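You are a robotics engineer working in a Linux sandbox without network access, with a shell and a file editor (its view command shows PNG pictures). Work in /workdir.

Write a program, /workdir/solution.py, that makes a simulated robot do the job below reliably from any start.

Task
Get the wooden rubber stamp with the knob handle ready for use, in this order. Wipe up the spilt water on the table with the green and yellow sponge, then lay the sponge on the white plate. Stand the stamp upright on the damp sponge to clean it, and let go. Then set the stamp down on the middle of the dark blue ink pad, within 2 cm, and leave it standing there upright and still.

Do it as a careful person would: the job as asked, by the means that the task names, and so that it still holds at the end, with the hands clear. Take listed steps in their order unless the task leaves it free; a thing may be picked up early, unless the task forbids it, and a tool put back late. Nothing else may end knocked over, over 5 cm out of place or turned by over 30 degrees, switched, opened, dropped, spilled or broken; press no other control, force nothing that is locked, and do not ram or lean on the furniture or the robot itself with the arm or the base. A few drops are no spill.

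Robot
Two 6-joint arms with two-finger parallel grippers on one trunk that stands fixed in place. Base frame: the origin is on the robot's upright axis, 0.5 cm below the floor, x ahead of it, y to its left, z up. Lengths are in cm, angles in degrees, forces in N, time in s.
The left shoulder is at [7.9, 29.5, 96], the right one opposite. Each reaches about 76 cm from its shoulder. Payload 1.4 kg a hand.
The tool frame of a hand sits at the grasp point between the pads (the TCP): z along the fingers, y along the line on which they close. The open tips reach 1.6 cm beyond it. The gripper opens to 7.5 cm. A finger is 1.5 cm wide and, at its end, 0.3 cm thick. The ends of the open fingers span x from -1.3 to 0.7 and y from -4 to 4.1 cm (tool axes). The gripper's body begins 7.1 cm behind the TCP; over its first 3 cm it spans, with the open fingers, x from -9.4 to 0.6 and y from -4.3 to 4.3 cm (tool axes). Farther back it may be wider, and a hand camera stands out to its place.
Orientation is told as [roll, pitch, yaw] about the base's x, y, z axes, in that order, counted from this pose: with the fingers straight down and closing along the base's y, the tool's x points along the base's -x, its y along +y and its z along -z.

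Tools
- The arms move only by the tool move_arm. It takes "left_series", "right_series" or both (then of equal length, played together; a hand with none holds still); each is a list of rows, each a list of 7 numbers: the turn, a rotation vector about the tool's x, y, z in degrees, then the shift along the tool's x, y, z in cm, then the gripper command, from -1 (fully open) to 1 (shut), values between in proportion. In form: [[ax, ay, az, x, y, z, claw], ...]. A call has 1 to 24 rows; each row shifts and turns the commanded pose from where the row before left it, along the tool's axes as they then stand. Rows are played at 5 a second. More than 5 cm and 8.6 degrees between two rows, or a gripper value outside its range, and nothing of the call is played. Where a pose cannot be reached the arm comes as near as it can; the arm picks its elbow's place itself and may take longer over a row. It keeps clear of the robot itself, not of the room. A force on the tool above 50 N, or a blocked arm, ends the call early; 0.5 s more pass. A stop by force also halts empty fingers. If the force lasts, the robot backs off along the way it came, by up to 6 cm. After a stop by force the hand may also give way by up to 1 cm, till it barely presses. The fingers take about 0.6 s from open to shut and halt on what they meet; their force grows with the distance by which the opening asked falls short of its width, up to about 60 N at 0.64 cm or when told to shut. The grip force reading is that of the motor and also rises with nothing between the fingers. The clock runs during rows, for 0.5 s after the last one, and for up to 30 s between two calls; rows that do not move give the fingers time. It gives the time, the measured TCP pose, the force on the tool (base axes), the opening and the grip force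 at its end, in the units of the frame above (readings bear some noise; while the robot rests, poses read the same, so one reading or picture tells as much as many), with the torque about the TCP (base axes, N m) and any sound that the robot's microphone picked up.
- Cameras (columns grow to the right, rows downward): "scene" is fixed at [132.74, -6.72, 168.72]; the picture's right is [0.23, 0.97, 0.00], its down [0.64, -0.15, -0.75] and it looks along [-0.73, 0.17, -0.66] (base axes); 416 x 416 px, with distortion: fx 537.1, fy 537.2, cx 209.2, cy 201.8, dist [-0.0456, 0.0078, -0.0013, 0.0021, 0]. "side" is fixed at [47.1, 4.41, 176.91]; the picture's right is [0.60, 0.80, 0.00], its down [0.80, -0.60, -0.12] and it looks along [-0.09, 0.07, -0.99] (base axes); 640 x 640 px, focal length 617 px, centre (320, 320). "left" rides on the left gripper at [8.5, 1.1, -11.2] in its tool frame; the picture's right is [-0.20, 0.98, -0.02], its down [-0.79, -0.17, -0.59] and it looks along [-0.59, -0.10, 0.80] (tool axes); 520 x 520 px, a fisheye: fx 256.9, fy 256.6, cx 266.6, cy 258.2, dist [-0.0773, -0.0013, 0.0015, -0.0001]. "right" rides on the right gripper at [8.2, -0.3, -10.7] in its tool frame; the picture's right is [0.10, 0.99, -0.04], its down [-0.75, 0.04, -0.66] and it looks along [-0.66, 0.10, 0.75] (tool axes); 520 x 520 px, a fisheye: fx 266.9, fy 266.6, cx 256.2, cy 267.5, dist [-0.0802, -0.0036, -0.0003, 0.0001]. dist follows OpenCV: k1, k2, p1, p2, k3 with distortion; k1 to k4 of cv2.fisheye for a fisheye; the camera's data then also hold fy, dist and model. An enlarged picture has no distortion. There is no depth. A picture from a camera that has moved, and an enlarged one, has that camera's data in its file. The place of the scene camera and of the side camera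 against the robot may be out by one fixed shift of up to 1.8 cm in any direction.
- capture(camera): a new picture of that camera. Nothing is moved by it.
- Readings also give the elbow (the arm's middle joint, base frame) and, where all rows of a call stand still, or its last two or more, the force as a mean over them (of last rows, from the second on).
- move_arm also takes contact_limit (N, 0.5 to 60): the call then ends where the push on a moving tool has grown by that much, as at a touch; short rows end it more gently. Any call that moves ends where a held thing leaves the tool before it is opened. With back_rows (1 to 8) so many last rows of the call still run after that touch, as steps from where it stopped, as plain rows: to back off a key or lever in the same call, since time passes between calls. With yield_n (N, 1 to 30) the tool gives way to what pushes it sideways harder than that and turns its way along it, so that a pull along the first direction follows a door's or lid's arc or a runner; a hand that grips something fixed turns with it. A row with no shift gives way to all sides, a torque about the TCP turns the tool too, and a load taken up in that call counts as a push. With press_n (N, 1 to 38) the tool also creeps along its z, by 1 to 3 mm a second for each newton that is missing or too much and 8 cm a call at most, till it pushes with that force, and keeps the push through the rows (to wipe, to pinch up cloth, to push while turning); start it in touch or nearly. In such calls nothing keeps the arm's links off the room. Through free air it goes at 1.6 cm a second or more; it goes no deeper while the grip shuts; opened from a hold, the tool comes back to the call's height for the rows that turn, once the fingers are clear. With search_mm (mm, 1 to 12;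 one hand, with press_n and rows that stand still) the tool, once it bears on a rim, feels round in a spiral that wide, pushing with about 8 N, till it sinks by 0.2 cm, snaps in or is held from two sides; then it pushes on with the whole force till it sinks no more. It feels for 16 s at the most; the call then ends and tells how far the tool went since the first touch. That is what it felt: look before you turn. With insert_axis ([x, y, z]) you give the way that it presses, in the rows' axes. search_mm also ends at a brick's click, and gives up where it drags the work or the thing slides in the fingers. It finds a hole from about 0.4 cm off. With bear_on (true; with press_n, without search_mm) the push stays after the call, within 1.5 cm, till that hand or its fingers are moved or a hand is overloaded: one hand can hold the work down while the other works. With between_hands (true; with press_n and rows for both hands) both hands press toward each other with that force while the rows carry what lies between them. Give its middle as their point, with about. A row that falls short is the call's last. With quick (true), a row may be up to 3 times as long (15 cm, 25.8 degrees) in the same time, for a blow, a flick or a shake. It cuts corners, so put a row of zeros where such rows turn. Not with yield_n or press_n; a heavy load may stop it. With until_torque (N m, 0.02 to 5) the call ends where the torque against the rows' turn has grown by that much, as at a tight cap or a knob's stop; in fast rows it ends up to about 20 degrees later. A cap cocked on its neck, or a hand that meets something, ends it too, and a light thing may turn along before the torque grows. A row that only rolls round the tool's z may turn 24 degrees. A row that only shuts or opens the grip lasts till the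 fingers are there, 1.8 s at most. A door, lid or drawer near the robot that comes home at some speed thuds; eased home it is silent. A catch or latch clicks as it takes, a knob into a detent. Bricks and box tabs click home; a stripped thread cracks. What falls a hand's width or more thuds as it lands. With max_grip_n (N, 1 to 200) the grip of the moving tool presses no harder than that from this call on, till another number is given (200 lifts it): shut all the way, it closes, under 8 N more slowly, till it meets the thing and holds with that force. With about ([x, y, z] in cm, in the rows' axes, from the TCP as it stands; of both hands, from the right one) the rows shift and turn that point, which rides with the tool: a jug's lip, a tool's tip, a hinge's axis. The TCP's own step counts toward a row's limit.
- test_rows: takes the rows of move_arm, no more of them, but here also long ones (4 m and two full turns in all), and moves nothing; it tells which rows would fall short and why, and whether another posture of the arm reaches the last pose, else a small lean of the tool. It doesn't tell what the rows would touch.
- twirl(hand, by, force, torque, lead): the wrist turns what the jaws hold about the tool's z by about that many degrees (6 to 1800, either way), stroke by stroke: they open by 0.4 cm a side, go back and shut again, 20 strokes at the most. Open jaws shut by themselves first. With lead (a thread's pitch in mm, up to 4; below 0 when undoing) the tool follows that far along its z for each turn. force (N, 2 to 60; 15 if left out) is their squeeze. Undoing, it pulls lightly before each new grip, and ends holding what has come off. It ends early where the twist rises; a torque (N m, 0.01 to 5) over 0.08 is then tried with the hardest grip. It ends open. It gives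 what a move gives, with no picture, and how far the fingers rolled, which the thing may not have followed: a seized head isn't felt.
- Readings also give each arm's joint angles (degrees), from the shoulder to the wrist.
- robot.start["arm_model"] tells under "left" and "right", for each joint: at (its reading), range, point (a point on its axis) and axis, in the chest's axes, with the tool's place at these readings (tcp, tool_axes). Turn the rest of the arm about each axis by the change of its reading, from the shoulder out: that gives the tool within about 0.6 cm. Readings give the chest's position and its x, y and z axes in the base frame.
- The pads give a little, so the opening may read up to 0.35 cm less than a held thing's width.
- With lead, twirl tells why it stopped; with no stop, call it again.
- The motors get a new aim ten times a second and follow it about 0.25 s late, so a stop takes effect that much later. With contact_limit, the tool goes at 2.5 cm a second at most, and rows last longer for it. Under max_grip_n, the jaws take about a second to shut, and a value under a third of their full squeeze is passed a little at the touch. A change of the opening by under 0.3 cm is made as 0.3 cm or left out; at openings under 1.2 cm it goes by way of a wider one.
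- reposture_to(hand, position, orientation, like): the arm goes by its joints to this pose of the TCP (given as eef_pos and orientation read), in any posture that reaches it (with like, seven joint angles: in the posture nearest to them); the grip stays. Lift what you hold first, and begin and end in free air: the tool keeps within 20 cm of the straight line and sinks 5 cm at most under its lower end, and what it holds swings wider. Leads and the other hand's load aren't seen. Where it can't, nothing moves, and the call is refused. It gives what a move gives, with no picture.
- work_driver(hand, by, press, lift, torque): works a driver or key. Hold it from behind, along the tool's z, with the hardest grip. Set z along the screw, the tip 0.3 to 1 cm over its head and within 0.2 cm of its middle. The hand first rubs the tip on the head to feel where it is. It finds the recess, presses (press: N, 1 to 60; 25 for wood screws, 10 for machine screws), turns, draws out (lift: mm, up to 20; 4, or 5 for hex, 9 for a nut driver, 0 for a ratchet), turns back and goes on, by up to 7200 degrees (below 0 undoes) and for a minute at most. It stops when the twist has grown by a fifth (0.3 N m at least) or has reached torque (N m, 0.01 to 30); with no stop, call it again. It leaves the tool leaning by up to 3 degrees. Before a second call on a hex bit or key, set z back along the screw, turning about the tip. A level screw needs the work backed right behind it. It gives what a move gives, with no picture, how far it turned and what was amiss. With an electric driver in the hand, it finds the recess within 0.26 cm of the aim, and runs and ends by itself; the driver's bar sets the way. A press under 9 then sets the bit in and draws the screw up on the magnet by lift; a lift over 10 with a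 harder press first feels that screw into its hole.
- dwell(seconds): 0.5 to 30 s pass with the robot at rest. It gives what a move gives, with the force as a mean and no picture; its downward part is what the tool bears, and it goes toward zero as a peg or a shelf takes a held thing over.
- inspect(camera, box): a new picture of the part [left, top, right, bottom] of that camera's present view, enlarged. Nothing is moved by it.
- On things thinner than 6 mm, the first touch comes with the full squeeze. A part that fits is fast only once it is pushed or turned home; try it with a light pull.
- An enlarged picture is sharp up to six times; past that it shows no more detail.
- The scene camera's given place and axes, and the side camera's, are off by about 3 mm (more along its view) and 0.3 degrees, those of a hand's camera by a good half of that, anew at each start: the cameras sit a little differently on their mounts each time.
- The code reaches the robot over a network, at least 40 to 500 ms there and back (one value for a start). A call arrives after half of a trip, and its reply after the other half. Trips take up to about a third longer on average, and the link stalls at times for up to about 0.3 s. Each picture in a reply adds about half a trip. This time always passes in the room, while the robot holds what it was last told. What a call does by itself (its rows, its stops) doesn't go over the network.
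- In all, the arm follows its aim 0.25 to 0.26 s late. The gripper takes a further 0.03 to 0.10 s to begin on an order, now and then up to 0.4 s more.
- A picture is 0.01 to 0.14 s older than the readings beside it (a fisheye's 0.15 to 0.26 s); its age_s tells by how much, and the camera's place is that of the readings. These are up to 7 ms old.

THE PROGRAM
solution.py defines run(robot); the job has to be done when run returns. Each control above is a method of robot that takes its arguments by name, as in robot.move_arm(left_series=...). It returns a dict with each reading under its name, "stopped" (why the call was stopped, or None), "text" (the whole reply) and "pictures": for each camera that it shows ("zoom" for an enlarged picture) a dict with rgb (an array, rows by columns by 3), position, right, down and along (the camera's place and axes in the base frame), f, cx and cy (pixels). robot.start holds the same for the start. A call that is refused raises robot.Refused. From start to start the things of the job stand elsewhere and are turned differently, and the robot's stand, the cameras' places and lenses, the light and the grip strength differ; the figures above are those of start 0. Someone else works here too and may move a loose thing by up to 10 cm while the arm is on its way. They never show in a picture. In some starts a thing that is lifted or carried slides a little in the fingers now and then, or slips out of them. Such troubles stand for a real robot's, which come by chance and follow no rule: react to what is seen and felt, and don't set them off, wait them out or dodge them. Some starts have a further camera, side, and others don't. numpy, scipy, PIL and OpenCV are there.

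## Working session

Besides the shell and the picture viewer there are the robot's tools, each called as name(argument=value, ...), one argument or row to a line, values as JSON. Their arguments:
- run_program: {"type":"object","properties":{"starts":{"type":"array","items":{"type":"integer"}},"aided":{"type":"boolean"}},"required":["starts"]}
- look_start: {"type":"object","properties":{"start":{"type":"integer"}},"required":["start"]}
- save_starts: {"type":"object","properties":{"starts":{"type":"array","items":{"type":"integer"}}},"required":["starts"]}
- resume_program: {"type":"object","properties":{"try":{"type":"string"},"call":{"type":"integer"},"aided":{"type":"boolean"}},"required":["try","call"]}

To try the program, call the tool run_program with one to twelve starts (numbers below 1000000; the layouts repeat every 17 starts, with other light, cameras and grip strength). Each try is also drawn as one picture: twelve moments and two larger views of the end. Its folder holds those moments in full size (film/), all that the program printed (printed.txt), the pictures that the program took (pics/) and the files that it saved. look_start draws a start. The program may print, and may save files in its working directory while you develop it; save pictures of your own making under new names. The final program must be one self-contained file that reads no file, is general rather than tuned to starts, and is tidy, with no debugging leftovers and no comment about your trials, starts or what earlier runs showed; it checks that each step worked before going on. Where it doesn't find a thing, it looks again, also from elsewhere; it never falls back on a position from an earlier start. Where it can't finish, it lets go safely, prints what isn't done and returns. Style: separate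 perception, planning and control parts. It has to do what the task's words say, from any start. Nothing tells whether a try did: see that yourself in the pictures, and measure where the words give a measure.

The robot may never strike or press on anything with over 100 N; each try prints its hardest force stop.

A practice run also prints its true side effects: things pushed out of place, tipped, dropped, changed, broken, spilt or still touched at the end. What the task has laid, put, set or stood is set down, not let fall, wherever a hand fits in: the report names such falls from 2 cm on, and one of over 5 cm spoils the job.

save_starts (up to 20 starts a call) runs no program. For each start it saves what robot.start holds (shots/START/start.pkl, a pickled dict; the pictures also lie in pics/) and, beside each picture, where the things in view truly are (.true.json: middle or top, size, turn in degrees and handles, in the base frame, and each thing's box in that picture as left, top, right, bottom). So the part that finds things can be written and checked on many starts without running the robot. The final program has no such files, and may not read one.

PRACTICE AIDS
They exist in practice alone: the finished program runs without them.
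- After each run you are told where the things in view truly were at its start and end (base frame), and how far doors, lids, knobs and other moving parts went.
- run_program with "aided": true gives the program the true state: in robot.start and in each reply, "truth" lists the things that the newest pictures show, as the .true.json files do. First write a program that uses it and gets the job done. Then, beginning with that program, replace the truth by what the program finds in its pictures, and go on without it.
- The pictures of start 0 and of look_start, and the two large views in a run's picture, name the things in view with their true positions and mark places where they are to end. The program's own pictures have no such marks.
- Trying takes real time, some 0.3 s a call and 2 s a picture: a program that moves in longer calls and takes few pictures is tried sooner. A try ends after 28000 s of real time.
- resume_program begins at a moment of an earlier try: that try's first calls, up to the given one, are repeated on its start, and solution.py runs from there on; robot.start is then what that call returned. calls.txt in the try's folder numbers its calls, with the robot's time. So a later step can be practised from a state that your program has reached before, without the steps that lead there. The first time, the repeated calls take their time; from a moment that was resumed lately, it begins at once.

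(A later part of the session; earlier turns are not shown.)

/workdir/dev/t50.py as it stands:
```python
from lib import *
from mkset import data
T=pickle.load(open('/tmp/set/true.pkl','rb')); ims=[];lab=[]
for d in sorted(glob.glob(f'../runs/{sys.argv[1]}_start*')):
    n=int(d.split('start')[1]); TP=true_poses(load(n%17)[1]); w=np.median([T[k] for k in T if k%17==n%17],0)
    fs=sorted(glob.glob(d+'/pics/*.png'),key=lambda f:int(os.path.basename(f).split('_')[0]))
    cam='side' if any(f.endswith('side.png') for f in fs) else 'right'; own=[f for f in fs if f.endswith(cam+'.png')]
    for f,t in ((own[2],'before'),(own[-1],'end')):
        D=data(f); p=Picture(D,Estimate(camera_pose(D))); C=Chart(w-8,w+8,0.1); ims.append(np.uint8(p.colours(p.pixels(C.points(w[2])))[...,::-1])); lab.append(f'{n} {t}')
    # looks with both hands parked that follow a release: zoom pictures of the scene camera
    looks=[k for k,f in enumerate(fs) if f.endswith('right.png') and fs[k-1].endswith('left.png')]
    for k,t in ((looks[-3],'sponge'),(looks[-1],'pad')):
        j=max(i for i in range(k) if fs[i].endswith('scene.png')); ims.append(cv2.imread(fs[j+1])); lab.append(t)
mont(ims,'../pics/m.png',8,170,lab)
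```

run_program(
  starts=[867,884,901,918,874,891,908,877,881,879,868,875],
)

```text
start 867: the program ran to its end; ended at 286 s after 283 calls; force stops 0; side effects: none; picture: runs/039_start867/film.png
truly, at the start (base frame, cm): sponge middle [41.7, -2.6, 78.1]; side plate middle [66.9, 4.4, 77.4], turned 18.0 degrees; rubber stamp middle [51.0, 8.8, 80.4], turned 69.0 degrees; ink pad middle [57.4, 28.9, 77.2], turned -173.0 degrees
truly, at the end (base frame, cm): sponge middle [66.8, 4.4, 78.7]; side plate middle [66.9, 4.4, 77.4], turned 18.0 degrees; rubber stamp middle [57.9, 29.0, 81.8], turned 90.0 degrees; ink pad middle [57.5, 28.9, 77.2], turned -173.0 degrees; loan scanner middle [38.7, 58.9, 93.7], turned -39.0 degrees
truly, parts that move: pedestal pen drawer slides from 0 (shut) to 380 (open) mm: 55.9 at the start, 55.9 to 55.9 on the way, 55.9 at the end; television remote three button slides from 0 (shut) to 2 (open) mm: -0 at the start, -0 to -0 on the way, -0 at the end; television remote back button slides from 0 (shut) to 2 (open) mm: -0 at the start, -0 to -0 on the way, -0 at the end; air conditioner remote turbo button slides from 0 (shut) to 2 (open) mm: -0 at the start, -0 to -0 on the way, -0 at the end; television remote one button slides from 0 (shut) to 2 (open) mm: -0 at the start, -0 to -0 on the way, -0 at the end; loan scanner return button slides from 0 (shut) to 3 (open) mm: -0 at the start, -0 to -0 on the way, -0 at the end; television remote two button slides from 0 (shut) to 2 (open) mm: -0 at the start, -0 to -0 on the way, -0 at the end; pedestal bindery drawer slides from 0 (shut) to 380 (open) mm: 69.1 at the start, 69.1 to 69.1 on the way, 69.1 at the end
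Done: the table is dry, the sponge is on the plate and the stamp stands on the ink pad.

start 884: the program ran to its end; ended at 294 s after 272 calls; force stops 0; side effects: none; picture: runs/039_start884/film.png
truly, at the start (base frame, cm): sponge middle [41.7, -2.6, 78.1]; side plate middle [66.9, 4.4, 77.4], turned 18.0 degrees; rubber stamp middle [51.0, 8.8, 80.4], turned 69.0 degrees; ink pad middle [57.4, 28.9, 77.2], turned -173.0 degrees
truly, at the end (base frame, cm): sponge middle [67.0, 4.2, 78.7]; side plate middle [66.9, 4.4, 77.4], turned 18.0 degrees; rubber stamp middle [57.9, 28.8, 81.8], turned 90.0 degrees; ink pad middle [57.6, 28.9, 77.2], turned -174.0 degrees; loan scanner middle [38.7, 58.9, 93.7], turned -39.0 degrees
truly, parts that move: pedestal pen drawer slides from 0 (shut) to 380 (open) mm: 55.9 at the start, 55.9 to 55.9 on the way, 55.9 at the end; television remote three button slides from 0 (shut) to 2 (open) mm: -0 at the start, -0 to -0 on the way, -0 at the end; television remote back button slides from 0 (shut) to 2 (open) mm: -0 at the start, -0 to -0 on the way, -0 at the end; loan scanner return button slides from 0 (shut) to 3 (open) mm: -0 at the start, -0 to -0 on the way, -0 at the end; air conditioner remote turbo button slides from 0 (shut) to 2 (open) mm: -0 at the start, -0 to -0 on the way, -0 at the end; television remote two button slides from 0 (shut) to 2 (open) mm: -0 at the start, -0 to -0 on the way, -0 at the end; pedestal bindery drawer slides from 0 (shut) to 380 (open) mm: 69.1 at the start, 69.1 to 69.1 on the way, 69.1 at the end; loan scanner lend button slides from 0 (shut) to 3 (open) mm: -0 at the start, -0 to -0 on the way, -0 at the end
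Done: the table is dry, the sponge is on the plate and the stamp stands on the ink pad.

start 901: the program ran to its end; ended at 237 s after 282 calls; force stops 0; side effects: none; picture: runs/039_start901/film.png
truly, at the start (base frame, cm): sponge middle [41.7, -2.6, 78.1]; side plate middle [66.9, 4.4, 77.4], turned 18.0 degrees; rubber stamp middle [51.0, 8.8, 80.4], turned 69.0 degrees; ink pad middle [57.4, 28.9, 77.2], turned -173.0 degrees; pedestal pen drawer middle [35.2, 35.4, 55.3], slid to 5.59 (shut 0.0, open 38.0)
truly, at the end (base frame, cm): sponge middle [67.1, 4.3, 78.7]; side plate middle [67.0, 4.4, 77.4], turned 18.0 degrees; rubber stamp middle [57.8, 29.0, 81.8], turned 93.0 degrees; ink pad middle [57.5, 28.9, 77.2], turned -173.0 degrees; loan scanner middle [38.7, 58.9, 93.7], turned -39.0 degrees
truly, parts that move: pedestal pen drawer slides from 0 (shut) to 380 (open) mm: 55.9 at the start, 55.9 to 55.9 on the way, 55.9 at the end; television remote three button slides from 0 (shut) to 2 (open) mm: -0 at the start, -0 to -0 on the way, -0 at the end; television remote back button slides from 0 (shut) to 2 (open) mm: -0 at the start, -0 to -0 on the way, -0 at the end; loan scanner return button slides from 0 (shut) to 3 (open) mm: -0 at the start, -0 to -0 on the way, -0 at the end; television remote one button slides from 0 (shut) to 2 (open) mm: -0 at the start, -0 to -0 on the way, -0 at the end; air conditioner remote turbo button slides from 0 (shut) to 2 (open) mm: -0 at the start, -0 to -0 on the way, -0 at the end; television remote two button slides from 0 (shut) to 2 (open) mm: -0 at the start, -0 to -0 on the way, -0 at the end; pedestal bindery drawer slides from 0 (shut) to 380 (open) mm: 69.1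 at the start, 69.1 to 69.1 on the way, 69.1 at the end
Done: the table is dry, the sponge is on the plate and the stamp stands on the ink pad.

start 918: the program ran to its end; ended at 220 s after 276 calls; force stops 0; side effects: none; picture: runs/039_start918/film.png
truly, at the start (base frame, cm): sponge middle [41.7, -2.6, 78.1]; side plate middle [66.9, 4.4, 77.4], turned 18.0 degrees; rubber stamp middle [51.0, 8.8, 80.4], turned 69.0 degrees; ink pad middle [57.4, 28.9, 77.2], turned -173.0 degrees
truly, at the end (base frame, cm): sponge middle [66.8, 4.4, 78.7]; side plate middle [66.8, 4.3, 77.4], turned 18.0 degrees; rubber stamp middle [58.6, 29.0, 81.8], turned 90.0 degrees; ink pad middle [57.7, 28.9, 77.2], turned -174.0 degrees; loan scanner middle [38.7, 58.9, 93.7], turned -39.0 degrees
truly, parts that move: pedestal pen drawer slides from 0 (shut) to 380 (open) mm: 55.9 at the start, 55.9 to 55.9 on the way, 55.9 at the end; pedestal bindery drawer slides from 0 (shut) to 380 (open) mm: 69.1 at the start, 69.1 to 69.1 on the way, 69.1 at the end; television remote three button slides from 0 (shut) to 2 (open) mm: -0 at the start, -0 to -0 on the way, -0 at the end; label printer print button slides from 0 (shut) to 3 (open) mm: -0 at the start, -0 to -0 on the way, -0 at the end; label printer lid turns from 0 (shut) to 100 (open) degrees: -0 at the start, -0 to -0 on the way, -0 at the end; air conditioner remote turbo button slides from 0 (shut) to 2 (open) mm: -0 at the start, -0 to -0 on the way, -0 at the end; air conditioner remote eco button slides from 0 (shut) to 2 (open) mm: -0 at the start, -0 to -0 on the way, -0 at the end; air conditioner remote cooler button slides from 0 (shut) to 2 (open) mm: -0 at the start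, -0 to -0 on the way, -0 at the end
Done: the table is dry, the sponge is on the plate and the stamp stands on the ink pad.

start 874: the program ran to its end; ended at 255 s after 281 calls; force stops 0; side effects: none; picture: runs/039_start874/film.png
truly, at the start (base frame, cm): sponge middle [31.6, -8.0, 78.5]; side plate middle [46.3, -20.6, 77.9], turned -6.0 degrees; rubber stamp middle [29.8, 9.1, 80.8], turned 27.0 degrees; ink pad middle [52.2, 16.6, 77.6], turned 121.0 degrees
truly, at the end (base frame, cm): sponge middle [46.3, -20.7, 79.1]; side plate middle [46.3, -20.6, 77.9], turned -6.0 degrees; rubber stamp middle [52.6, 16.5, 82.2], turned 11.0 degrees; ink pad middle [52.4, 16.5, 77.6], turned 121.0 degrees; loan scanner middle [45.1, 51.8, 94.1], turned -51.0 degrees; loan scanner return button middle [56.3, 55.7, 82.6], slid to -0.0 (shut 0.0, open 0.3); loan scanner lend button middle [51.3, 61.9, 82.6], slid to -0.0 (shut 0.0, open 0.3)
truly, parts that move: loan scanner return button slides from 0 (shut) to 3 (open) mm: -0 at the start, -0 to -0 on the way, -0 at the end; label printer print button slides from 0 (shut) to 3 (open) mm: -0 at the start, -0 to -0 on the way, -0 at the end; pedestal pen drawer slides from 0 (shut) to 380 (open) mm: 41.9 at the start, 41.9 to 41.9 on the way, 41.9 at the end; label printer lid turns from 0 (shut) to 100 (open) degrees: -0 at the start, -0 to -0 on the way, -0 at the end; air conditioner remote turbo button slides from 0 (shut) to 2 (open) mm: -0 at the start, -0 to -0 on the way, -0 at the end; television remote back button slides from 0 (shut) to 2 (open) mm: -0 at the start, -0 to -0 on the way, -0 at the end; air conditioner remote eco button slides from 0 (shut) to 2 (open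) mm: -0 at the start, -0 to -0 on the way, -0 at the end; air conditioner remote cooler button slides from 0 (shut) to 2 (open) mm: -0 at the start, -0 to -0 on the way, -0 at the end
Done: the table is dry, the sponge is on the plate and the stamp stands on the ink pad.

start 891: the program ran to its end; ended at 228 s after 221 calls; force stops 0; side effects: none; picture: runs/039_start891/film.png
truly, at the start (base frame, cm): sponge middle [31.6, -8.0, 78.5]; side plate middle [46.3, -20.6, 77.9], turned -6.0 degrees; rubber stamp middle [29.8, 9.1, 80.8], turned 27.0 degrees; ink pad middle [52.2, 16.6, 77.6], turned 121.0 degrees; loan scanner middle [45.1, 51.8, 94.1], turned -51.0 degrees; loan scanner return button middle [56.3, 55.7, 82.6], slid to -0.0 (shut 0.0, open 0.3)
truly, at the end (base frame, cm): sponge middle [46.7, -20.5, 79.1]; side plate middle [46.3, -20.6, 77.9], turned -6.0 degrees; rubber stamp middle [52.4, 16.5, 82.2], turned 10.0 degrees; ink pad middle [52.2, 16.6, 77.6], turned 121.0 degrees; loan scanner middle [45.1, 51.8, 94.1], turned -51.0 degrees; loan scanner return button middle [56.3, 55.7, 82.6], slid to -0.0 (shut 0.0, open 0.3); loan scanner lend button middle [51.3, 61.9, 82.6], slid to -0.0 (shut 0.0, open 0.3)
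truly, parts that move: loan scanner return button slides from 0 (shut) to 3 (open) mm: -0 at the start, -0 to -0 on the way, -0 at the end; label printer print button slides from 0 (shut) to 3 (open) mm: -0 at the start, -0 to -0 on the way, -0 at the end; pedestal pen drawer slides from 0 (shut) to 380 (open) mm: 41.9 at the start, 41.9 to 41.9 on the way, 41.9 at the end; air conditioner remote turbo button slides from 0 (shut) to 2 (open) mm: -0 at the start, -0 to -0 on the way, -0 at the end; label printer lid turns from 0 (shut) to 100 (open) degrees: -0 at the start, -0 to -0 on the way, -0 at the end; air conditioner remote eco button slides from 0 (shut) to 2 (open) mm: -0 at the start, -0 to -0 on the way, -0 at the end; air conditioner remote cooler button slides from 0 (shut) to 2 (open) mm: -0 at the start, -0 to -0 on the way, -0 at the end; air conditioner remote warmer button slides from 0 (shut) to 2 (open) mm: -0 at the start, -0 to -0 on the way, -0 at the end
Done: the table is dry, the sponge is on the plate and the stamp stands on the ink pad.

start 908: the program ran to its end; ended at 284 s after 346 calls; force stops 0; side effects: none; picture: runs/039_start908/film.png
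truly, at the start (base frame, cm): sponge middle [31.6, -8.0, 78.5]; side plate middle [46.3, -20.6, 77.9], turned -6.0 degrees; rubber stamp middle [29.8, 9.1, 80.8], turned 27.0 degrees; ink pad middle [52.2, 16.6, 77.6], turned 121.0 degrees
truly, at the end (base frame, cm): sponge middle [46.5, -20.5, 79.1]; side plate middle [46.3, -20.6, 77.9], turned -6.0 degrees; rubber stamp middle [52.3, 16.7, 82.2], turned 10.0 degrees; ink pad middle [52.2, 16.6, 77.6], turned 121.0 degrees; loan scanner middle [45.1, 51.8, 94.1], turned -51.0 degrees; loan scanner return button middle [56.3, 55.7, 82.6], slid to -0.0 (shut 0.0, open 0.3); loan scanner lend button middle [51.3, 61.9, 82.6], slid to -0.0 (shut 0.0, open 0.3)
truly, parts that move: loan scanner return button slides from 0 (shut) to 3 (open) mm: -0 at the start, -0 to -0 on the way, -0 at the end; loan scanner lend button slides from 0 (shut) to 3 (open) mm: -0 at the start, -0 to -0 on the way, -0 at the end; pedestal pen drawer slides from 0 (shut) to 380 (open) mm: 41.9 at the start, 41.9 to 41.9 on the way, 41.9 at the end; label printer print button slides from 0 (shut) to 3 (open) mm: -0 at the start, -0 to -0 on the way, -0 at the end; air conditioner remote turbo button slides from 0 (shut) to 2 (open) mm: -0 at the start, -0 to -0 on the way, -0 at the end; label printer lid turns from 0 (shut) to 100 (open) degrees: -0 at the start, -0 to -0 on the way, -0 at the end; television remote back button slides from 0 (shut) to 2 (open) mm: -0 at the start, -0 to -0 on the way, -0 at the end; television remote three button slides from 0 (shut) to 2 (open) mm: -0 at the start, -0 to -0 on the way, -0 at the end
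Done: the table is dry, the sponge is on the plate and the stamp stands on the ink pad.

start 877: the program ran to its end; ended at 254 s after 287 calls; force stops 0; side effects: none; picture: runs/039_start877/film.png
truly, at the start (base frame, cm): sponge middle [37.1, 5.7, 77.6]; side plate middle [49.3, -19.9, 76.9], turned 148.0 degrees; rubber stamp middle [41.7, 18.4, 79.9], turned 23.0 degrees; ink pad middle [57.9, 15.7, 76.7], turned -66.0 degrees; loan scanner middle [44.6, 55.0, 93.2], turned -49.0 degrees; loan scanner return button middle [55.7, 59.2, 81.7], slid to -0.0 (shut 0.0, open 0.3); air conditioner remote middle [70.6, 38.7, 77.2], turned -30.0 degrees; television remote middle [65.5, 49.8, 77.2], turned -49.0 degrees; loan scanner lend button middle [50.5, 65.3, 81.7], slid to -0.0 (shut 0.0, open 0.3)
truly, at the end (base frame, cm): sponge middle [49.5, -19.8, 78.2]; side plate middle [49.3, -19.9, 76.9], turned 148.0 degrees; rubber stamp middle [58.2, 15.7, 81.3], turned 10.0 degrees; ink pad middle [58.5, 15.6, 76.7], turned -66.0 degrees
truly, parts that move: loan scanner return button slides from 0 (shut) to 3 (open) mm: -0 at the start, -0 to -0 on the way, -0 at the end; loan scanner lend button slides from 0 (shut) to 3 (open) mm: -0 at the start, -0 to -0 on the way, -0 at the end; television remote three button slides from 0 (shut) to 2 (open) mm: -0 at the start, -0 to -0 on the way, -0 at the end; television remote one button slides from 0 (shut) to 2 (open) mm: -0 at the start, -0 to -0 on the way, -0 at the end; television remote two button slides from 0 (shut) to 2 (open) mm: -0 at the start, -0 to -0 on the way, -0 at the end; pedestal bindery drawer slides from 0 (shut) to 380 (open) mm: 0 at the start, 0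 to 0 on the way, 0 at the end; label printer print button slides from 0 (shut) to 3 (open) mm: -0 at the start, -0 to -0 on the way, -0 at the end; air conditioner remote eco button slides from 0 (shut) to 2 (open) mm: -0 at the start, -0 to -0 on the way, -0 at the end
Done: the table is dry, the sponge is on the plate and the stamp stands on the ink pad.

start 881: the program ran to its end; ended at 235 s after 287 calls; force stops 0; side effects: none; picture: runs/039_start881/film.png
truly, at the start (base frame, cm): sponge middle [43.6, -1.9, 77.9]; side plate middle [52.9, -17.2, 77.2], turned 41.0 degrees; rubber stamp middle [50.7, 6.4, 80.2], turned 28.0 degrees; ink pad middle [54.4, 15.4, 77.0], turned -44.0 degrees
truly, at the end (base frame, cm): sponge middle [52.9, -17.1, 78.5]; side plate middle [52.9, -17.2, 77.2], turned 41.0 degrees; rubber stamp middle [54.5, 15.3, 81.6], turned 30.0 degrees; ink pad middle [54.5, 15.4, 77.0], turned -44.0 degrees; loan scanner middle [41.9, 56.3, 93.5], turned -45.0 degrees
truly, parts that move: pedestal pen drawer slides from 0 (shut) to 380 (open) mm: 36.3 at the start, 36.3 to 36.3 on the way, 36.3 at the end; loan scanner return button slides from 0 (shut) to 3 (open) mm: -0 at the start, -0 to -0 on the way, -0 at the end; television remote three button slides from 0 (shut) to 2 (open) mm: -0 at the start, -0 to -0 on the way, -0 at the end; television remote back button slides from 0 (shut) to 2 (open) mm: -0 at the start, -0 to -0 on the way, -0 at the end; television remote one button slides from 0 (shut) to 2 (open) mm: -0 at the start, -0 to -0 on the way, -0 at the end; television remote two button slides from 0 (shut) to 2 (open) mm: -0 at the start, -0 to -0 on the way, -0 at the end;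 pedestal bindery drawer slides from 0 (shut) to 380 (open) mm: 0 at the start, 0 to 0 on the way, 0 at the end; label printer print button slides from 0 (shut) to 3 (open) mm: -0 at the start, -0 to -0 on the way, -0 at the end
Done: the table is dry, the sponge is on the plate and the stamp stands on the ink pad.

start 879: the program ran to its end; ended at 203 s after 225 calls; force stops 0; side effects: none; picture: runs/039_start879/film.png
truly, at the start (base frame, cm): sponge middle [27.4, 7.8, 78.3]; side plate middle [57.5, -11.9, 77.6], turned -133.0 degrees; rubber stamp middle [42.5, 28.1, 80.6], turned 50.0 degrees; ink pad middle [55.6, 30.2, 77.4], turned 32.0 degrees; loan scanner middle [41.7, 59.2, 93.9], turned -43.0 degrees; loan scanner return button middle [52.2, 64.7, 82.4], slid to -0.0 (shut 0.0, open 0.3)
truly, at the end (base frame, cm): sponge middle [57.6, -12.0, 78.9]; side plate middle [57.6, -11.9, 77.6], turned -133.0 degrees; rubber stamp middle [55.9, 30.3, 82.0], turned 50.0 degrees; ink pad middle [55.7, 30.2, 77.4], turned 32.0 degrees
truly, parts that move: loan scanner return button slides from 0 (shut) to 3 (open) mm: -0 at the start, -0 to -0 on the way, -0 at the end; pedestal pen drawer slides from 0 (shut) to 380 (open) mm: 65.8 at the start, 65.8 to 65.8 on the way, 65.8 at the end; loan scanner lend button slides from 0 (shut) to 3 (open) mm: -0 at the start, -0 to -0 on the way, -0 at the end; television remote back button slides from 0 (shut) to 2 (open) mm: -0 at the start, -0 to -0 on the way, -0 at the end; television remote three button slides from 0 (shut) to 2 (open) mm: -0 at the start, -0 to -0 on the way, -0 at the end; television remote two button slides from 0 (shut) to 2 (open) mm: -0 at the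 start, -0 to -0 on the way, -0 at the end; television remote one button slides from 0 (shut) to 2 (open) mm: -0 at the start, -0 to -0 on the way, -0 at the end; television remote mute button slides from 0 (shut) to 2 (open) mm: -0 at the start, -0 to -0 on the way, -0 at the end
Done: the table is dry, the sponge is on the plate and the stamp stands on the ink pad.

start 868: the program ran to its end; ended at 237 s after 225 calls; force stops 0; side effects: none; picture: runs/039_start868/film.png
truly, at the start (base frame, cm): sponge middle [35.5, 0.1, 77.0]; side plate middle [57.6, -19.7, 76.3], turned -49.0 degrees; rubber stamp middle [42.5, 26.2, 79.3], turned 31.0 degrees; ink pad middle [66.9, 22.6, 76.0], turned 18.0 degrees
truly, at the end (base frame, cm): sponge middle [57.7, -19.5, 77.6]; side plate middle [57.6, -19.7, 76.3], turned -49.0 degrees; rubber stamp middle [67.4, 22.6, 80.7], turned 20.0 degrees; ink pad middle [67.0, 22.6, 76.0], turned 17.0 degrees
truly, parts that move: television remote back button slides from 0 (shut) to 2 (open) mm: -0 at the start, -0 to -0 on the way, -0 at the end; television remote three button slides from 0 (shut) to 2 (open) mm: -0 at the start, -0 to -0 on the way, -0 at the end; pedestal pen drawer slides from 0 (shut) to 380 (open) mm: 0 at the start, 0 to 0 on the way, 0 at the end; television remote two button slides from 0 (shut) to 2 (open) mm: -0 at the start, -0 to -0 on the way, -0 at the end; television remote one button slides from 0 (shut) to 2 (open) mm: -0 at the start, -0 to -0 on the way, -0 at the end; loan scanner return button slides from 0 (shut) to 3 (open) mm: -0 at the start, -0 to -0 on the way, -0 at the end; label printer print button slides from 0 (shut) to 3 (open) mm: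 -0 at the start, -0 to -0 on the way, -0 at the end; loan scanner lend button slides from 0 (shut) to 3 (open) mm: -0 at the start, -0 to -0 on the way, -0 at the end
Done: the table is dry, the sponge is on the plate and the stamp stands on the ink pad.

start 875: the program ran to its end; ended at 192 s after 215 calls; force stops 0; side effects: none; picture: runs/039_start875/film.png
truly, at the start (base frame, cm): sponge middle [32.3, 0.6, 78.5]; side plate middle [47.0, -13.9, 77.8], turned -129.0 degrees; rubber stamp middle [50.3, 24.4, 80.8], turned 57.0 degrees; ink pad middle [57.0, 5.8, 77.5], turned 120.0 degrees; television remote back button middle [64.0, 46.9, 79.4], slid to -0.0 (shut 0.0, open 0.2); television remote three button middle [62.4, 48.6, 79.4], slid to -0.0 (shut 0.0, open 0.2)
truly, at the end (base frame, cm): sponge middle [46.9, -14.0, 79.1]; side plate middle [47.0, -13.9, 77.8], turned -129.0 degrees; rubber stamp middle [57.1, 5.9, 82.2], turned 30.0 degrees; ink pad middle [57.0, 5.8, 77.5], turned 120.0 degrees; loan scanner middle [44.7, 54.2, 94.1], turned -46.0 degrees
truly, parts that move: television remote back button slides from 0 (shut) to 2 (open) mm: -0 at the start, -0 to -0 on the way, -0 at the end; television remote three button slides from 0 (shut) to 2 (open) mm: -0 at the start, -0 to -0 on the way, -0 at the end; pedestal pen drawer slides from 0 (shut) to 380 (open) mm: 45.1 at the start, 45.1 to 45.1 on the way, 45.1 at the end; loan scanner return button slides from 0 (shut) to 3 (open) mm: -0 at the start, -0 to -0 on the way, -0 at the end; loan scanner lend button slides from 0 (shut) to 3 (open) mm: -0 at the start, -0 to -0 on the way, -0 at the end; television remote two button slides from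 0 (shut) to 2 (open) mm: -0 at the start, -0 to -0 on the way, -0 at the end; television remote one button slides from 0 (shut) to 2 (open) mm: -0 at the start, -0 to -0 on the way, -0 at the end; television remote mute button slides from 0 (shut) to 2 (open) mm: -0 at the start, -0 to -0 on the way, -0 at the end
Done: the table is dry, the sponge is on the plate and the stamp stands on the ink pad.
```

```bash
cd /workdir/dev && python3 t50.py 039
```

```text
(no output)
```

View /workdir/pics/m.png

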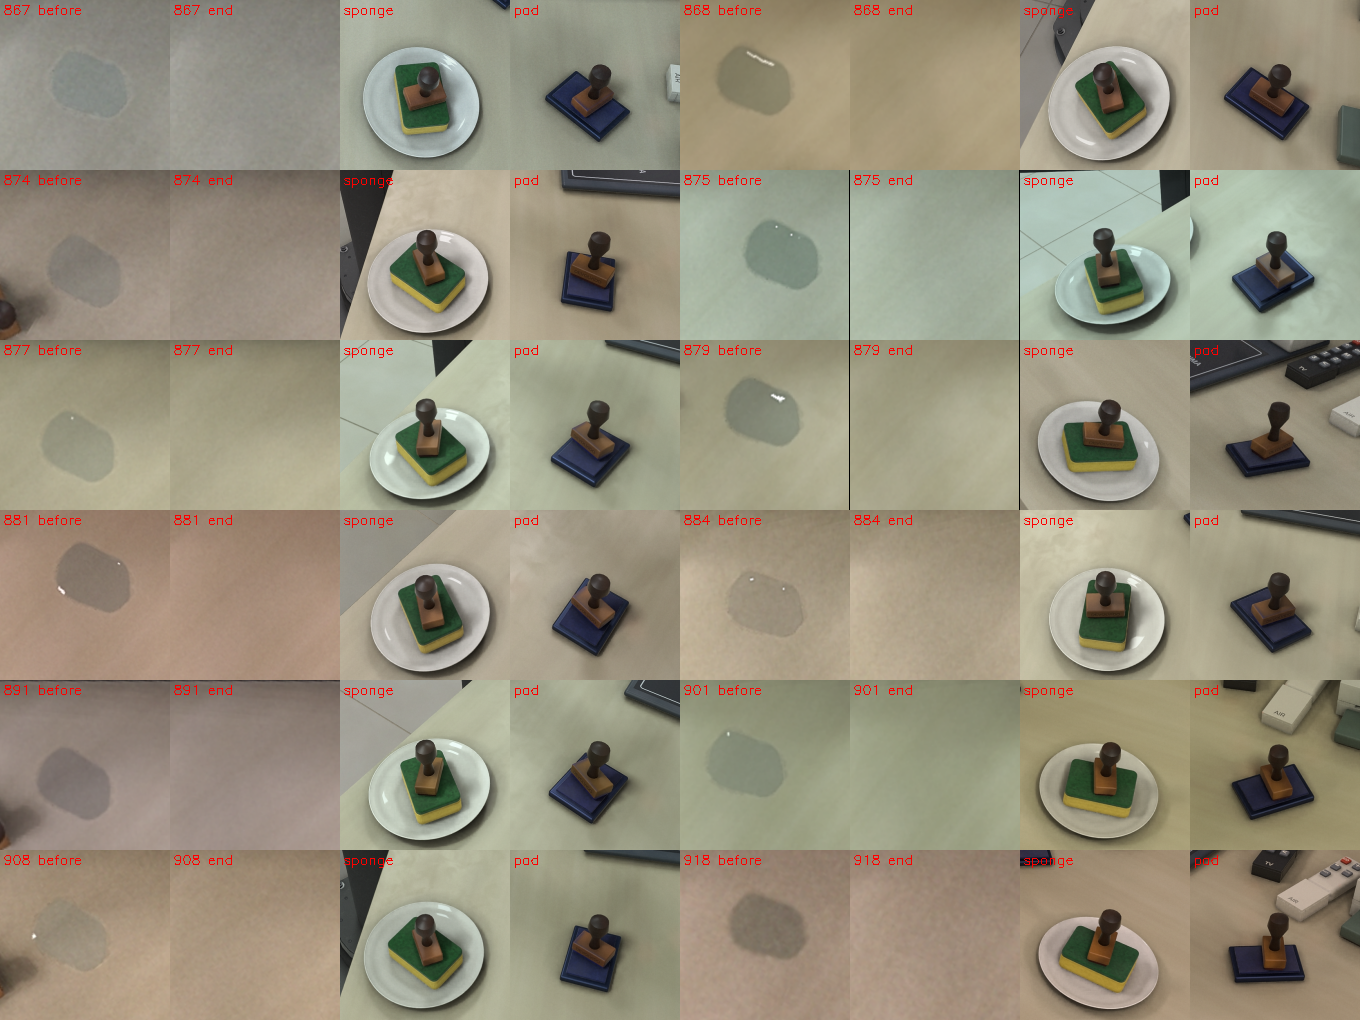

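run_program(
  starts=[935,937,938,939,940,941,942,944,946,948,950,951],
)

```text
start 935: the program ran to its end; ended at 292 s after 311 calls; force stops 0; side effects: none; picture: runs/040_start935/film.png
truly, at the start (base frame, cm): sponge middle [41.7, -2.6, 78.1]; side plate middle [66.9, 4.4, 77.4], turned 18.0 degrees; rubber stamp middle [51.0, 8.8, 80.4], turned 69.0 degrees; ink pad middle [57.4, 28.9, 77.2], turned -173.0 degrees
truly, at the end (base frame, cm): sponge middle [67.0, 4.3, 78.7]; side plate middle [66.9, 4.4, 77.4], turned 18.0 degrees; rubber stamp middle [57.8, 28.9, 81.8], turned 88.0 degrees; ink pad middle [57.5, 28.9, 77.2], turned -174.0 degrees; loan scanner middle [38.7, 58.9, 93.7], turned -39.0 degrees
truly, parts that move: pedestal pen drawer slides from 0 (shut) to 380 (open) mm: 55.9 at the start, 55.9 to 55.9 on the way, 55.9 at the end; television remote three button slides from 0 (shut) to 2 (open) mm: -0 at the start, -0 to -0 on the way, -0 at the end; television remote back button slides from 0 (shut) to 2 (open) mm: -0 at the start, -0 to -0 on the way, -0 at the end; air conditioner remote turbo button slides from 0 (shut) to 2 (open) mm: -0 at the start, -0 to -0 on the way, -0 at the end; television remote one button slides from 0 (shut) to 2 (open) mm: -0 at the start, -0 to -0 on the way, -0 at the end; loan scanner return button slides from 0 (shut) to 3 (open) mm: -0 at the start, -0 to -0 on the way, -0 at the end; television remote two button slides from 0 (shut) to 2 (open) mm: -0 at the start, -0 to -0 on the way, -0 at the end; pedestal bindery drawer slides from 0 (shut) to 380 (open) mm: 69.1 at the start, 69.1 to 69.1 on the way, 69.1 at the end
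Done: the table is dry, the sponge is on the plate and the stamp stands on the ink pad.

start 937: the program ran to its end; ended at 380 s after 327 calls; force stops 0; side effects: none; picture: runs/040_start937/film.png
truly, at the start (base frame, cm): sponge middle [29.1, 3.2, 77.0]; side plate middle [58.6, -18.3, 76.3], turned -65.0 degrees; rubber stamp middle [55.5, 22.4, 79.3], turned 35.0 degrees; ink pad middle [71.1, 12.0, 76.1], turned 53.0 degrees
truly, at the end (base frame, cm): sponge middle [58.6, -18.4, 77.6]; side plate middle [58.6, -18.3, 76.3], turned -65.0 degrees; rubber stamp middle [71.4, 12.2, 80.7], turned 31.0 degrees; ink pad middle [71.1, 12.0, 76.1], turned 53.0 degrees
truly, parts that move: pedestal pen drawer slides from 0 (shut) to 380 (open) mm: 71.5 at the start, 71.5 to 71.5 on the way, 71.5 at the end; television remote three button slides from 0 (shut) to 2 (open) mm: -0 at the start, -0 to -0 on the way, -0 at the end; television remote back button slides from 0 (shut) to 2 (open) mm: -0 at the start, -0 to -0 on the way, -0 at the end; air conditioner remote turbo button slides from 0 (shut) to 2 (open) mm: -0 at the start, -0 to -0 on the way, -0 at the end; television remote one button slides from 0 (shut) to 2 (open) mm: -0 at the start, -0 to -0 on the way, -0 at the end; television remote two button slides from 0 (shut) to 2 (open) mm: -0 at the start, -0 to -0 on the way, -0 at the end; label printer print button slides from 0 (shut) to 3 (open) mm: -0 at the start, -0 to -0 on the way, -0 at the end; air conditioner remote cooler button slides from 0 (shut) to 2 (open) mm: -0 at the start, -0 to -0 on the way, -0 at the end
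Done: the table is dry, the sponge is on the plate and the stamp stands on the ink pad.

start 938: the program ran to its end; ended at 264 s after 229 calls; force stops 0; side effects: none; picture: runs/040_start938/film.png
truly, at the start (base frame, cm): sponge middle [37.7, 0.9, 78.0]; side plate middle [57.6, -13.3, 77.3], turned 8.0 degrees; rubber stamp middle [49.8, 28.7, 80.3], turned 63.0 degrees; ink pad middle [62.6, 11.8, 77.1], turned -86.0 degrees
truly, at the end (base frame, cm): sponge middle [57.6, -13.3, 78.6]; side plate middle [57.6, -13.3, 77.3], turned 8.0 degrees; rubber stamp middle [63.1, 12.0, 81.7], turned 51.0 degrees; ink pad middle [62.9, 11.8, 77.1], turned -86.0 degrees
truly, parts that move: pedestal pen drawer slides from 0 (shut) to 380 (open) mm: 36.7 at the start, 36.7 to 36.7 on the way, 36.7 at the end; loan scanner return button slides from 0 (shut) to 3 (open) mm: -0 at the start, -0 to -0 on the way, -0 at the end; loan scanner lend button slides from 0 (shut) to 3 (open) mm: -0 at the start, -0 to -0 on the way, -0 at the end; television remote three button slides from 0 (shut) to 2 (open) mm: -0 at the start, -0 to -0 on the way, -0 at the end; television remote back button slides from 0 (shut) to 2 (open) mm: -0 at the start, -0 to -0 on the way, -0 at the end; television remote one button slides from 0 (shut) to 2 (open) mm: -0 at the start, -0 to -0 on the way, -0 at the end; television remote two button slides from 0 (shut) to 2 (open) mm: -0 at the start, -0 to -0 on the way, -0 at the end; television remote softer button slides from 0 (shut) to 2 (open) mm: -0 at the start, -0 to -0 on the way, -0 at the end
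Done: the table is dry, the sponge is on the plate and the stamp stands on the ink pad.

start 939: the program ran to its end; ended at 287 s after 315 calls; force stops 0; side effects: none; picture: runs/040_start939/film.png
truly, at the start (base frame, cm): sponge middle [45.7, 16.4, 76.7]; side plate middle [60.7, -15.3, 76.1], turned -128.0 degrees; rubber stamp middle [56.0, 31.2, 79.1], turned 25.0 degrees; ink pad middle [67.5, 3.6, 75.8], turned -58.0 degrees
truly, at the end (base frame, cm): sponge middle [57.9, -6.9, 77.4]; side plate middle [58.1, -6.8, 76.1], turned -129.0 degrees; rubber stamp middle [67.9, 3.6, 80.5], turned 1.0 degrees; ink pad middle [67.9, 3.5, 75.8], turned -59.0 degrees
truly, parts that move: pedestal pen drawer slides from 0 (shut) to 380 (open) mm: 0 at the start, 0 to 0 on the way, 0 at the end; television remote back button slides from 0 (shut) to 2 (open) mm: -0 at the start, -0 to -0 on the way, -0 at the end; television remote three button slides from 0 (shut) to 2 (open) mm: -0 at the start, -0 to -0 on the way, -0 at the end; label printer print button slides from 0 (shut) to 3 (open) mm: -0 at the start, -0 to -0 on the way, -0 at the end; television remote two button slides from 0 (shut) to 2 (open) mm: -0 at the start, -0 to -0 on the way, -0 at the end; television remote one button slides from 0 (shut) to 2 (open) mm: -0 at the start, -0 to -0 on the way, -0 at the end; air conditioner remote turbo button slides from 0 (shut) to 2 (open) mm: -0 at the start, -0 to -0 on the way, -0 at the end; television remote mute button slides from 0 (shut) to 2 (open) mm: -0 at the start, -0 to -0 on the way, -0 at the end
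Trying again: the plate isn't where it was
Trying again: the left hand is held up
Done: the table is dry, the sponge is on the plate and the stamp stands on the ink pad.

start 940: the program ran to its end; ended at 206 s after 226 calls; force stops 0; side effects: none; picture: runs/040_start940/film.png
truly, at the start (base frame, cm): sponge middle [31.7, 4.3, 77.1]; side plate middle [58.3, -12.7, 76.5], turned 172.0 degrees; rubber stamp middle [56.3, 27.3, 79.4], turned 43.0 degrees; ink pad middle [57.5, 19.1, 76.2], turned 35.0 degrees
truly, at the end (base frame, cm): sponge middle [58.2, -12.8, 77.7]; side plate middle [58.3, -12.7, 76.5], turned 172.0 degrees; rubber stamp middle [57.7, 19.1, 80.8], turned 40.0 degrees; ink pad middle [57.6, 19.1, 76.2], turned 35.0 degrees
truly, parts that move: loan scanner return button slides from 0 (shut) to 3 (open) mm: -0 at the start, -0 to -0 on the way, -0 at the end; label printer print button slides from 0 (shut) to 3 (open) mm: -0 at the start, -0 to -0 on the way, -0 at the end; pedestal pen drawer slides from 0 (shut) to 380 (open) mm: 0 at the start, 0 to 0 on the way, 0 at the end; loan scanner lend button slides from 0 (shut) to 3 (open) mm: -0 at the start, -0 to -0 on the way, -0 at the end; television remote back button slides from 0 (shut) to 2 (open) mm: -0 at the start, -0 to -0 on the way, -0 at the end; television remote three button slides from 0 (shut) to 2 (open) mm: -0 at the start, -0 to -0 on the way, -0 at the end; television remote two button slides from 0 (shut) to 2 (open) mm: -0 at the start, -0 to -0 on the way, -0 at the end; television remote one button slides from 0 (shut) to 2 (open) mm: -0 at the start, -0 to -0 on the way, -0 at the end
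Done: the table is dry, the sponge is on the plate and the stamp stands on the ink pad.

start 941: the program ran to its end; ended at 233 s after 281 calls; force stops 0; side effects: none; picture: runs/040_start941/film.png
truly, at the start (base frame, cm): sponge middle [32.7, 8.0, 78.4]; side plate middle [47.8, -23.7, 77.8], turned -91.0 degrees; rubber stamp middle [45.9, 21.9, 80.7], turned 23.0 degrees; ink pad middle [59.7, -0.1, 77.5], turned -129.0 degrees; television remote three button middle [59.6, 44.3, 79.3], slid to -0.0 (shut 0.0, open 0.2); television remote back button middle [61.1, 42.6, 79.3], slid to -0.0 (shut 0.0, open 0.2); air conditioner remote turbo button middle [66.1, 36.2, 79.3], slid to -0.0 (shut 0.0, open 0.2); air conditioner remote middle [65.2, 34.6, 78.0], turned -69.0 degrees; loan scanner middle [42.3, 50.9, 94.0], turned -49.0 degrees; television remote one button middle [61.5, 46.0, 79.3], slid to -0.0 (shut 0.0, open 0.2); television remote two button middle [63.0, 44.3, 79.3], slid to -0.0 (shut 0.0, open 0.2); loan scanner return button middle [53.3, 55.3, 82.5], slid to -0.0 (shut 0.0, open 0.3); air conditioner remote cooler button middle [68.5, 37.1, 79.3], slid to -0.0 (shut 0.0, open 0.2); air conditioner remote eco button middle [69.4, 35.0, 79.3], slid to -0.0 (shut 0.0, open 0.2); television remote softer button middle [63.5, 47.7, 79.3], slid to -0.0 (shut 0.0, open 0.2); television remote mute button middle [65.0, 46.0, 79.3], slid to -0.0 (shut 0.0, open 0.2)
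truly, at the end (base frame, cm): sponge middle [47.5, -23.8, 79.0]; side plate middle [47.8, -23.7, 77.8], turned -91.0 degrees; rubber stamp middle [59.9, -0.2, 82.1], turned 0.0 degrees; ink pad middle [59.8, -0.1, 77.5], turned -129.0 degrees; loan scanner middle [42.3, 50.9, 94.0], turned -49.0 degrees; loan scanner return button middle [53.3, 55.3, 82.5], slid to -0.0 (shut 0.0, open 0.3); loan scanner lend button middle [48.1, 61.3, 82.5], slid to -0.0 (shut 0.0, open 0.3)
truly, parts that move: television remote three button slides from 0 (shut) to 2 (open) mm: -0 at the start, -0 to -0 on the way, -0 at the end; television remote back button slides from 0 (shut) to 2 (open) mm: -0 at the start, -0 to -0 on the way, -0 at the end; air conditioner remote turbo button slides from 0 (shut) to 2 (open) mm: -0 at the start, -0 to -0 on the way, -0 at the end; television remote one button slides from 0 (shut) to 2 (open) mm: -0 at the start, -0 to -0 on the way, -0 at the end; television remote two button slides from 0 (shut) to 2 (open) mm: -0 at the start, -0 to -0 on the way, -0 at the end; loan scanner return button slides from 0 (shut) to 3 (open) mm: -0 at the start, -0 to -0 on the way, -0 at the end; air conditioner remote cooler button slides from 0 (shut) to 2 (open) mm: -0 at the start, -0 to -0 on the way, -0 at the end; air conditioner remote eco button slides from 0 (shut) to 2 (open) mm: -0 at the start, -0 to -0 on the way, -0 at the end
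Done: the table is dry, the sponge is on the plate and the stamp stands on the ink pad.

start 942: the program ran to its end; ended at 310 s after 281 calls; force stops 0; side effects: none; picture: runs/040_start942/film.png
truly, at the start (base frame, cm): sponge middle [31.6, -8.0, 78.5]; side plate middle [46.3, -20.6, 77.9], turned -6.0 degrees; rubber stamp middle [29.8, 9.1, 80.8], turned 27.0 degrees; ink pad middle [52.2, 16.6, 77.6], turned 121.0 degrees
truly, at the end (base frame, cm): sponge middle [46.8, -20.8, 79.1]; side plate middle [46.9, -20.8, 77.9], turned -6.0 degrees; rubber stamp middle [52.7, 16.3, 82.2], turned 11.0 degrees; ink pad middle [52.4, 16.5, 77.6], turned 121.0 degrees; loan scanner middle [45.1, 51.8, 94.1], turned -51.0 degrees; loan scanner return button middle [56.3, 55.7, 82.6], slid to -0.0 (shut 0.0, open 0.3); loan scanner lend button middle [51.3, 62.0, 82.6], slid to -0.0 (shut 0.0, open 0.3)
truly, parts that move: pedestal pen drawer slides from 0 (shut) to 380 (open) mm: 41.9 at the start, 41.9 to 41.9 on the way, 41.9 at the end; loan scanner return button slides from 0 (shut) to 3 (open) mm: -0 at the start, -0 to -0 on the way, -0 at the end; label printer lid turns from 0 (shut) to 100 (open) degrees: -0 at the start, -0 to -0 on the way, -0 at the end; air conditioner remote turbo button slides from 0 (shut) to 2 (open) mm: -0 at the start, -0 to -0 on the way, -0 at the end; television remote back button slides from 0 (shut) to 2 (open) mm: -0 at the start, -0 to -0 on the way, -0 at the end; air conditioner remote eco button slides from 0 (shut) to 2 (open) mm: -0 at the start, -0 to -0 on the way, -0 at the end; television remote three button slides from 0 (shut) to 2 (open) mm: -0 at the start, -0 to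 -0 on the way, -0 at the end; air conditioner remote cooler button slides from 0 (shut) to 2 (open) mm: -0 at the start, -0 to -0 on the way, -0 at the end
Done: the table is dry, the sponge is on the plate and the stamp stands on the ink pad.

start 944: the program ran to its end; ended at 196 s after 225 calls; force stops 0; side effects: none; picture: runs/040_start944/film.png
truly, at the start (base frame, cm): sponge middle [45.1, 1.4, 77.7]; side plate middle [58.8, -21.0, 77.1], turned -180.0 degrees; rubber stamp middle [47.9, 23.3, 80.1], turned 33.0 degrees; ink pad middle [63.3, 9.5, 76.8], turned 179.0 degrees; pedestal pen drawer middle [46.2, 34.3, 54.9], slid to 0.0 (shut 0.0, open 38.0)
truly, at the end (base frame, cm): sponge middle [58.7, -21.2, 78.3]; side plate middle [58.8, -21.0, 77.1], turned -180.0 degrees; rubber stamp middle [63.4, 9.5, 81.5], turned 9.0 degrees; ink pad middle [63.4, 9.5, 76.8], turned 179.0 degrees
truly, parts that move: pedestal pen drawer slides from 0 (shut) to 380 (open) mm: 0 at the start, 0 to 0 on the way, 0 at the end; television remote three button slides from 0 (shut) to 2 (open) mm: -0 at the start, -0 to -0 on the way, -0 at the end; television remote back button slides from 0 (shut) to 2 (open) mm: -0 at the start, -0 to -0 on the way, -0 at the end; television remote one button slides from 0 (shut) to 2 (open) mm: -0 at the start, -0 to -0 on the way, -0 at the end; television remote two button slides from 0 (shut) to 2 (open) mm: -0 at the start, -0 to -0 on the way, -0 at the end; television remote mute button slides from 0 (shut) to 2 (open) mm: -0 at the start, -0 to -0 on the way, -0 at the end; air conditioner remote turbo button slides from 0 (shut) to 2 (open) mm: -0 at the start, -0 to -0 on the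 way, -0 at the end; television remote softer button slides from 0 (shut) to 2 (open) mm: -0 at the start, -0 to -0 on the way, -0 at the end
Done: the table is dry, the sponge is on the plate and the stamp stands on the ink pad.

start 946: the program ran to its end; ended at 380 s after 293 calls; force stops 0; side effects: none; picture: runs/040_start946/film.png
truly, at the start (base frame, cm): sponge middle [33.4, -1.1, 77.5]; side plate middle [56.3, -18.9, 76.8], turned 143.0 degrees; rubber stamp middle [47.1, 15.1, 79.8], turned 28.0 degrees; ink pad middle [52.3, 7.8, 76.6], turned -74.0 degrees
truly, at the end (base frame, cm): sponge middle [50.8, -14.3, 78.1]; side plate middle [50.7, -14.3, 76.8], turned 143.0 degrees; rubber stamp middle [52.2, 7.7, 81.2], turned 0.0 degrees; ink pad middle [52.3, 7.8, 76.6], turned -74.0 degrees; loan scanner middle [40.0, 54.2, 93.1], turned -47.0 degrees; loan scanner return button middle [50.9, 58.9, 81.6], slid to -0.0 (shut 0.0, open 0.3); loan scanner lend button middle [45.5, 64.7, 81.6], slid to -0.0 (shut 0.0, open 0.3)
truly, parts that move: loan scanner return button slides from 0 (shut) to 3 (open) mm: -0 at the start, -0 to -0 on the way, -0 at the end; loan scanner lend button slides from 0 (shut) to 3 (open) mm: -0 at the start, -0 to -0 on the way, -0 at the end; pedestal bindery drawer slides from 0 (shut) to 380 (open) mm: 66.5 at the start, 66.5 to 66.5 on the way, 66.5 at the end; label printer print button slides from 0 (shut) to 3 (open) mm: -0 at the start, -0 to -0 on the way, -0 at the end; air conditioner remote turbo button slides from 0 (shut) to 2 (open) mm: -0 at the start, -0 to -0 on the way, -0 at the end; air conditioner remote eco button slides from 0 (shut) to 2 (open) mm: -0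 at the start, -0 to -0 on the way, -0 at the end; air conditioner remote cooler button slides from 0 (shut) to 2 (open) mm: -0 at the start, -0 to -0 on the way, -0 at the end; television remote back button slides from 0 (shut) to 2 (open) mm: -0 at the start, -0 to -0 on the way, -0 at the end
Trying again: the plate isn't where it was
Done: the table is dry, the sponge is on the plate and the stamp stands on the ink pad.

start 948: the program ran to its end; ended at 190 s after 223 calls; force stops 0; side effects: none; picture: runs/040_start948/film.png
truly, at the start (base frame, cm): sponge middle [38.6, 1.9, 77.9]; side plate middle [65.5, -11.9, 77.2], turned -146.0 degrees; rubber stamp middle [53.6, 21.1, 80.2], turned 44.0 degrees; ink pad middle [57.7, 7.2, 76.9], turned -168.0 degrees
truly, at the end (base frame, cm): sponge middle [65.8, -11.9, 78.5]; side plate middle [65.5, -11.9, 77.2], turned -146.0 degrees; rubber stamp middle [58.1, 7.6, 81.6], turned 40.0 degrees; ink pad middle [57.7, 7.3, 76.9], turned -168.0 degrees
truly, parts that move: television remote three button slides from 0 (shut) to 2 (open) mm: -0 at the start, -0 to -0 on the way, -0 at the end; loan scanner return button slides from 0 (shut) to 3 (open) mm: -0 at the start, -0 to -0 on the way, -0 at the end; pedestal pen drawer slides from 0 (shut) to 380 (open) mm: 0 at the start, 0 to 0 on the way, 0 at the end; label printer print button slides from 0 (shut) to 3 (open) mm: -0 at the start, -0 to -0 on the way, -0 at the end; label printer lid turns from 0 (shut) to 100 (open) degrees: -0 at the start, -0 to -0 on the way, -0 at the end; loan scanner lend button slides from 0 (shut) to 3 (open) mm: -0 at the start, -0 to -0 on the way, -0 at the end; air conditioner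 remote turbo button slides from 0 (shut) to 2 (open) mm: -0 at the start, -0 to -0 on the way, -0 at the end
Done: the table is dry, the sponge is on the plate and the stamp stands on the ink pad.

start 950: the program ran to its end; ended at 312 s after 334 calls; force stops 0; side effects: none; picture: runs/040_start950/film.png
truly, at the start (base frame, cm): sponge middle [54.9, 8.7, 76.8]; side plate middle [21.9, -6.8, 76.1], turned 20.0 degrees; rubber stamp middle [69.5, -9.0, 79.1], turned -23.0 degrees; ink pad middle [47.0, -17.4, 75.9], turned 115.0 degrees
truly, at the end (base frame, cm): sponge middle [22.1, -6.8, 77.4]; side plate middle [21.9, -6.8, 76.1], turned 20.0 degrees; rubber stamp middle [47.3, -17.4, 80.5], turned -21.0 degrees; ink pad middle [47.0, -17.4, 75.9], turned 115.0 degrees; bookplate card middle [25.5, -47.4, 75.2], turned -128.0 degrees; library book middle [-1.9, -46.1, 76.4], turned -38.0 degrees; staple strip middle [21.7, -57.8, 75.5], turned -128.0 degrees; pencil middle [43.0, -42.8, 75.5], turned -131.0 degrees; staple strip middle [20.4, -59.6, 75.5], turned -128.0 degrees; pencil middle [47.2, -39.7, 75.5], turned -132.0 degrees; pencil middle [43.9, -51.5, 75.5], turned -137.0 degrees; cockled book middle [11.8, -67.9, 76.6], turned -126.0 degrees
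truly, parts that move: television remote back button slides from 0 (shut) to 2 (open) mm: -0 at the start, -0 to -0 on the way, -0 at the end; air conditioner remote turbo button slides from 0 (shut) to 2 (open) mm: -0 at the start, -0 to -0 on the way, -0 at the end; air conditioner remote eco button slides from 0 (shut) to 2 (open) mm: -0 at the start, -0 to -0 on the way, -0 at the end; label printer print button slides from 0 (shut) to 3 (open) mm: -0 at the start, -0 to -0 on the way, -0 at the end; label printer lid turns from 0 (shut) to 100 (open) degrees: -0 at the start, -0 to -0 on the way, -0 at the end; loan scanner return button slides from 0 (shut) to 3 (open) mm: -0 at the start, -0 to -0 on the way, -0 at the end; air conditioner remote cooler button slides from 0 (shut) to 2 (open) mm: -0 at the start, -0 to -0 on the way, -0 at the end; air conditioner remote warmer button slides from 0 (shut) to 2 (open) mm: -0 at the start, -0 to -0 on the way, -0 at the end
Done: the table is dry, the sponge is on the plate and the stamp stands on the ink pad.

start 951: the program ran to its end; ended at 285 s after 216 calls; force stops 0; side effects: none; picture: runs/040_start951/film.png
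truly, at the start (base frame, cm): sponge middle [37.5, 8.7, 78.1]; side plate middle [51.2, -10.2, 77.4], turned 38.0 degrees; rubber stamp middle [51.6, 25.6, 80.4], turned 33.0 degrees; ink pad middle [63.5, 17.4, 77.1], turned -154.0 degrees
truly, at the end (base frame, cm): sponge middle [51.4, -10.2, 78.7]; side plate middle [51.2, -10.2, 77.4], turned 38.0 degrees; rubber stamp middle [63.6, 17.3, 81.8], turned 20.0 degrees; ink pad middle [63.5, 17.4, 77.1], turned -154.0 degrees
truly, parts that move: pedestal pen drawer slides from 0 (shut) to 380 (open) mm: 50.4 at the start, 50.4 to 50.4 on the way, 50.4 at the end; television remote three button slides from 0 (shut) to 2 (open) mm: -0 at the start, -0 to -0 on the way, -0 at the end; television remote back button slides from 0 (shut) to 2 (open) mm: -0 at the start, -0 to -0 on the way, -0 at the end; television remote one button slides from 0 (shut) to 2 (open) mm: -0 at the start, -0 to -0 on the way, -0 at the end; television remote two button slides from 0 (shut) to 2 (open) mm: -0 at the start, -0 to -0 on the way, -0 at the end; television remote mute button slides from 0 (shut) to 2 (open) mm: -0 at the start, -0 to -0 on the way, -0 at the end; television remote softer button slides from 0 (shut) to 2 (open) mm: -0 at the start, -0 to -0 on the way, -0 at the end; loan scanner return button slides from 0 (shut) to 3 (open) mm: -0 at the start, -0 to -0 on the way, -0 at the end
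Done: the table is dry, the sponge is on the plate and the stamp stands on the ink pad.
```

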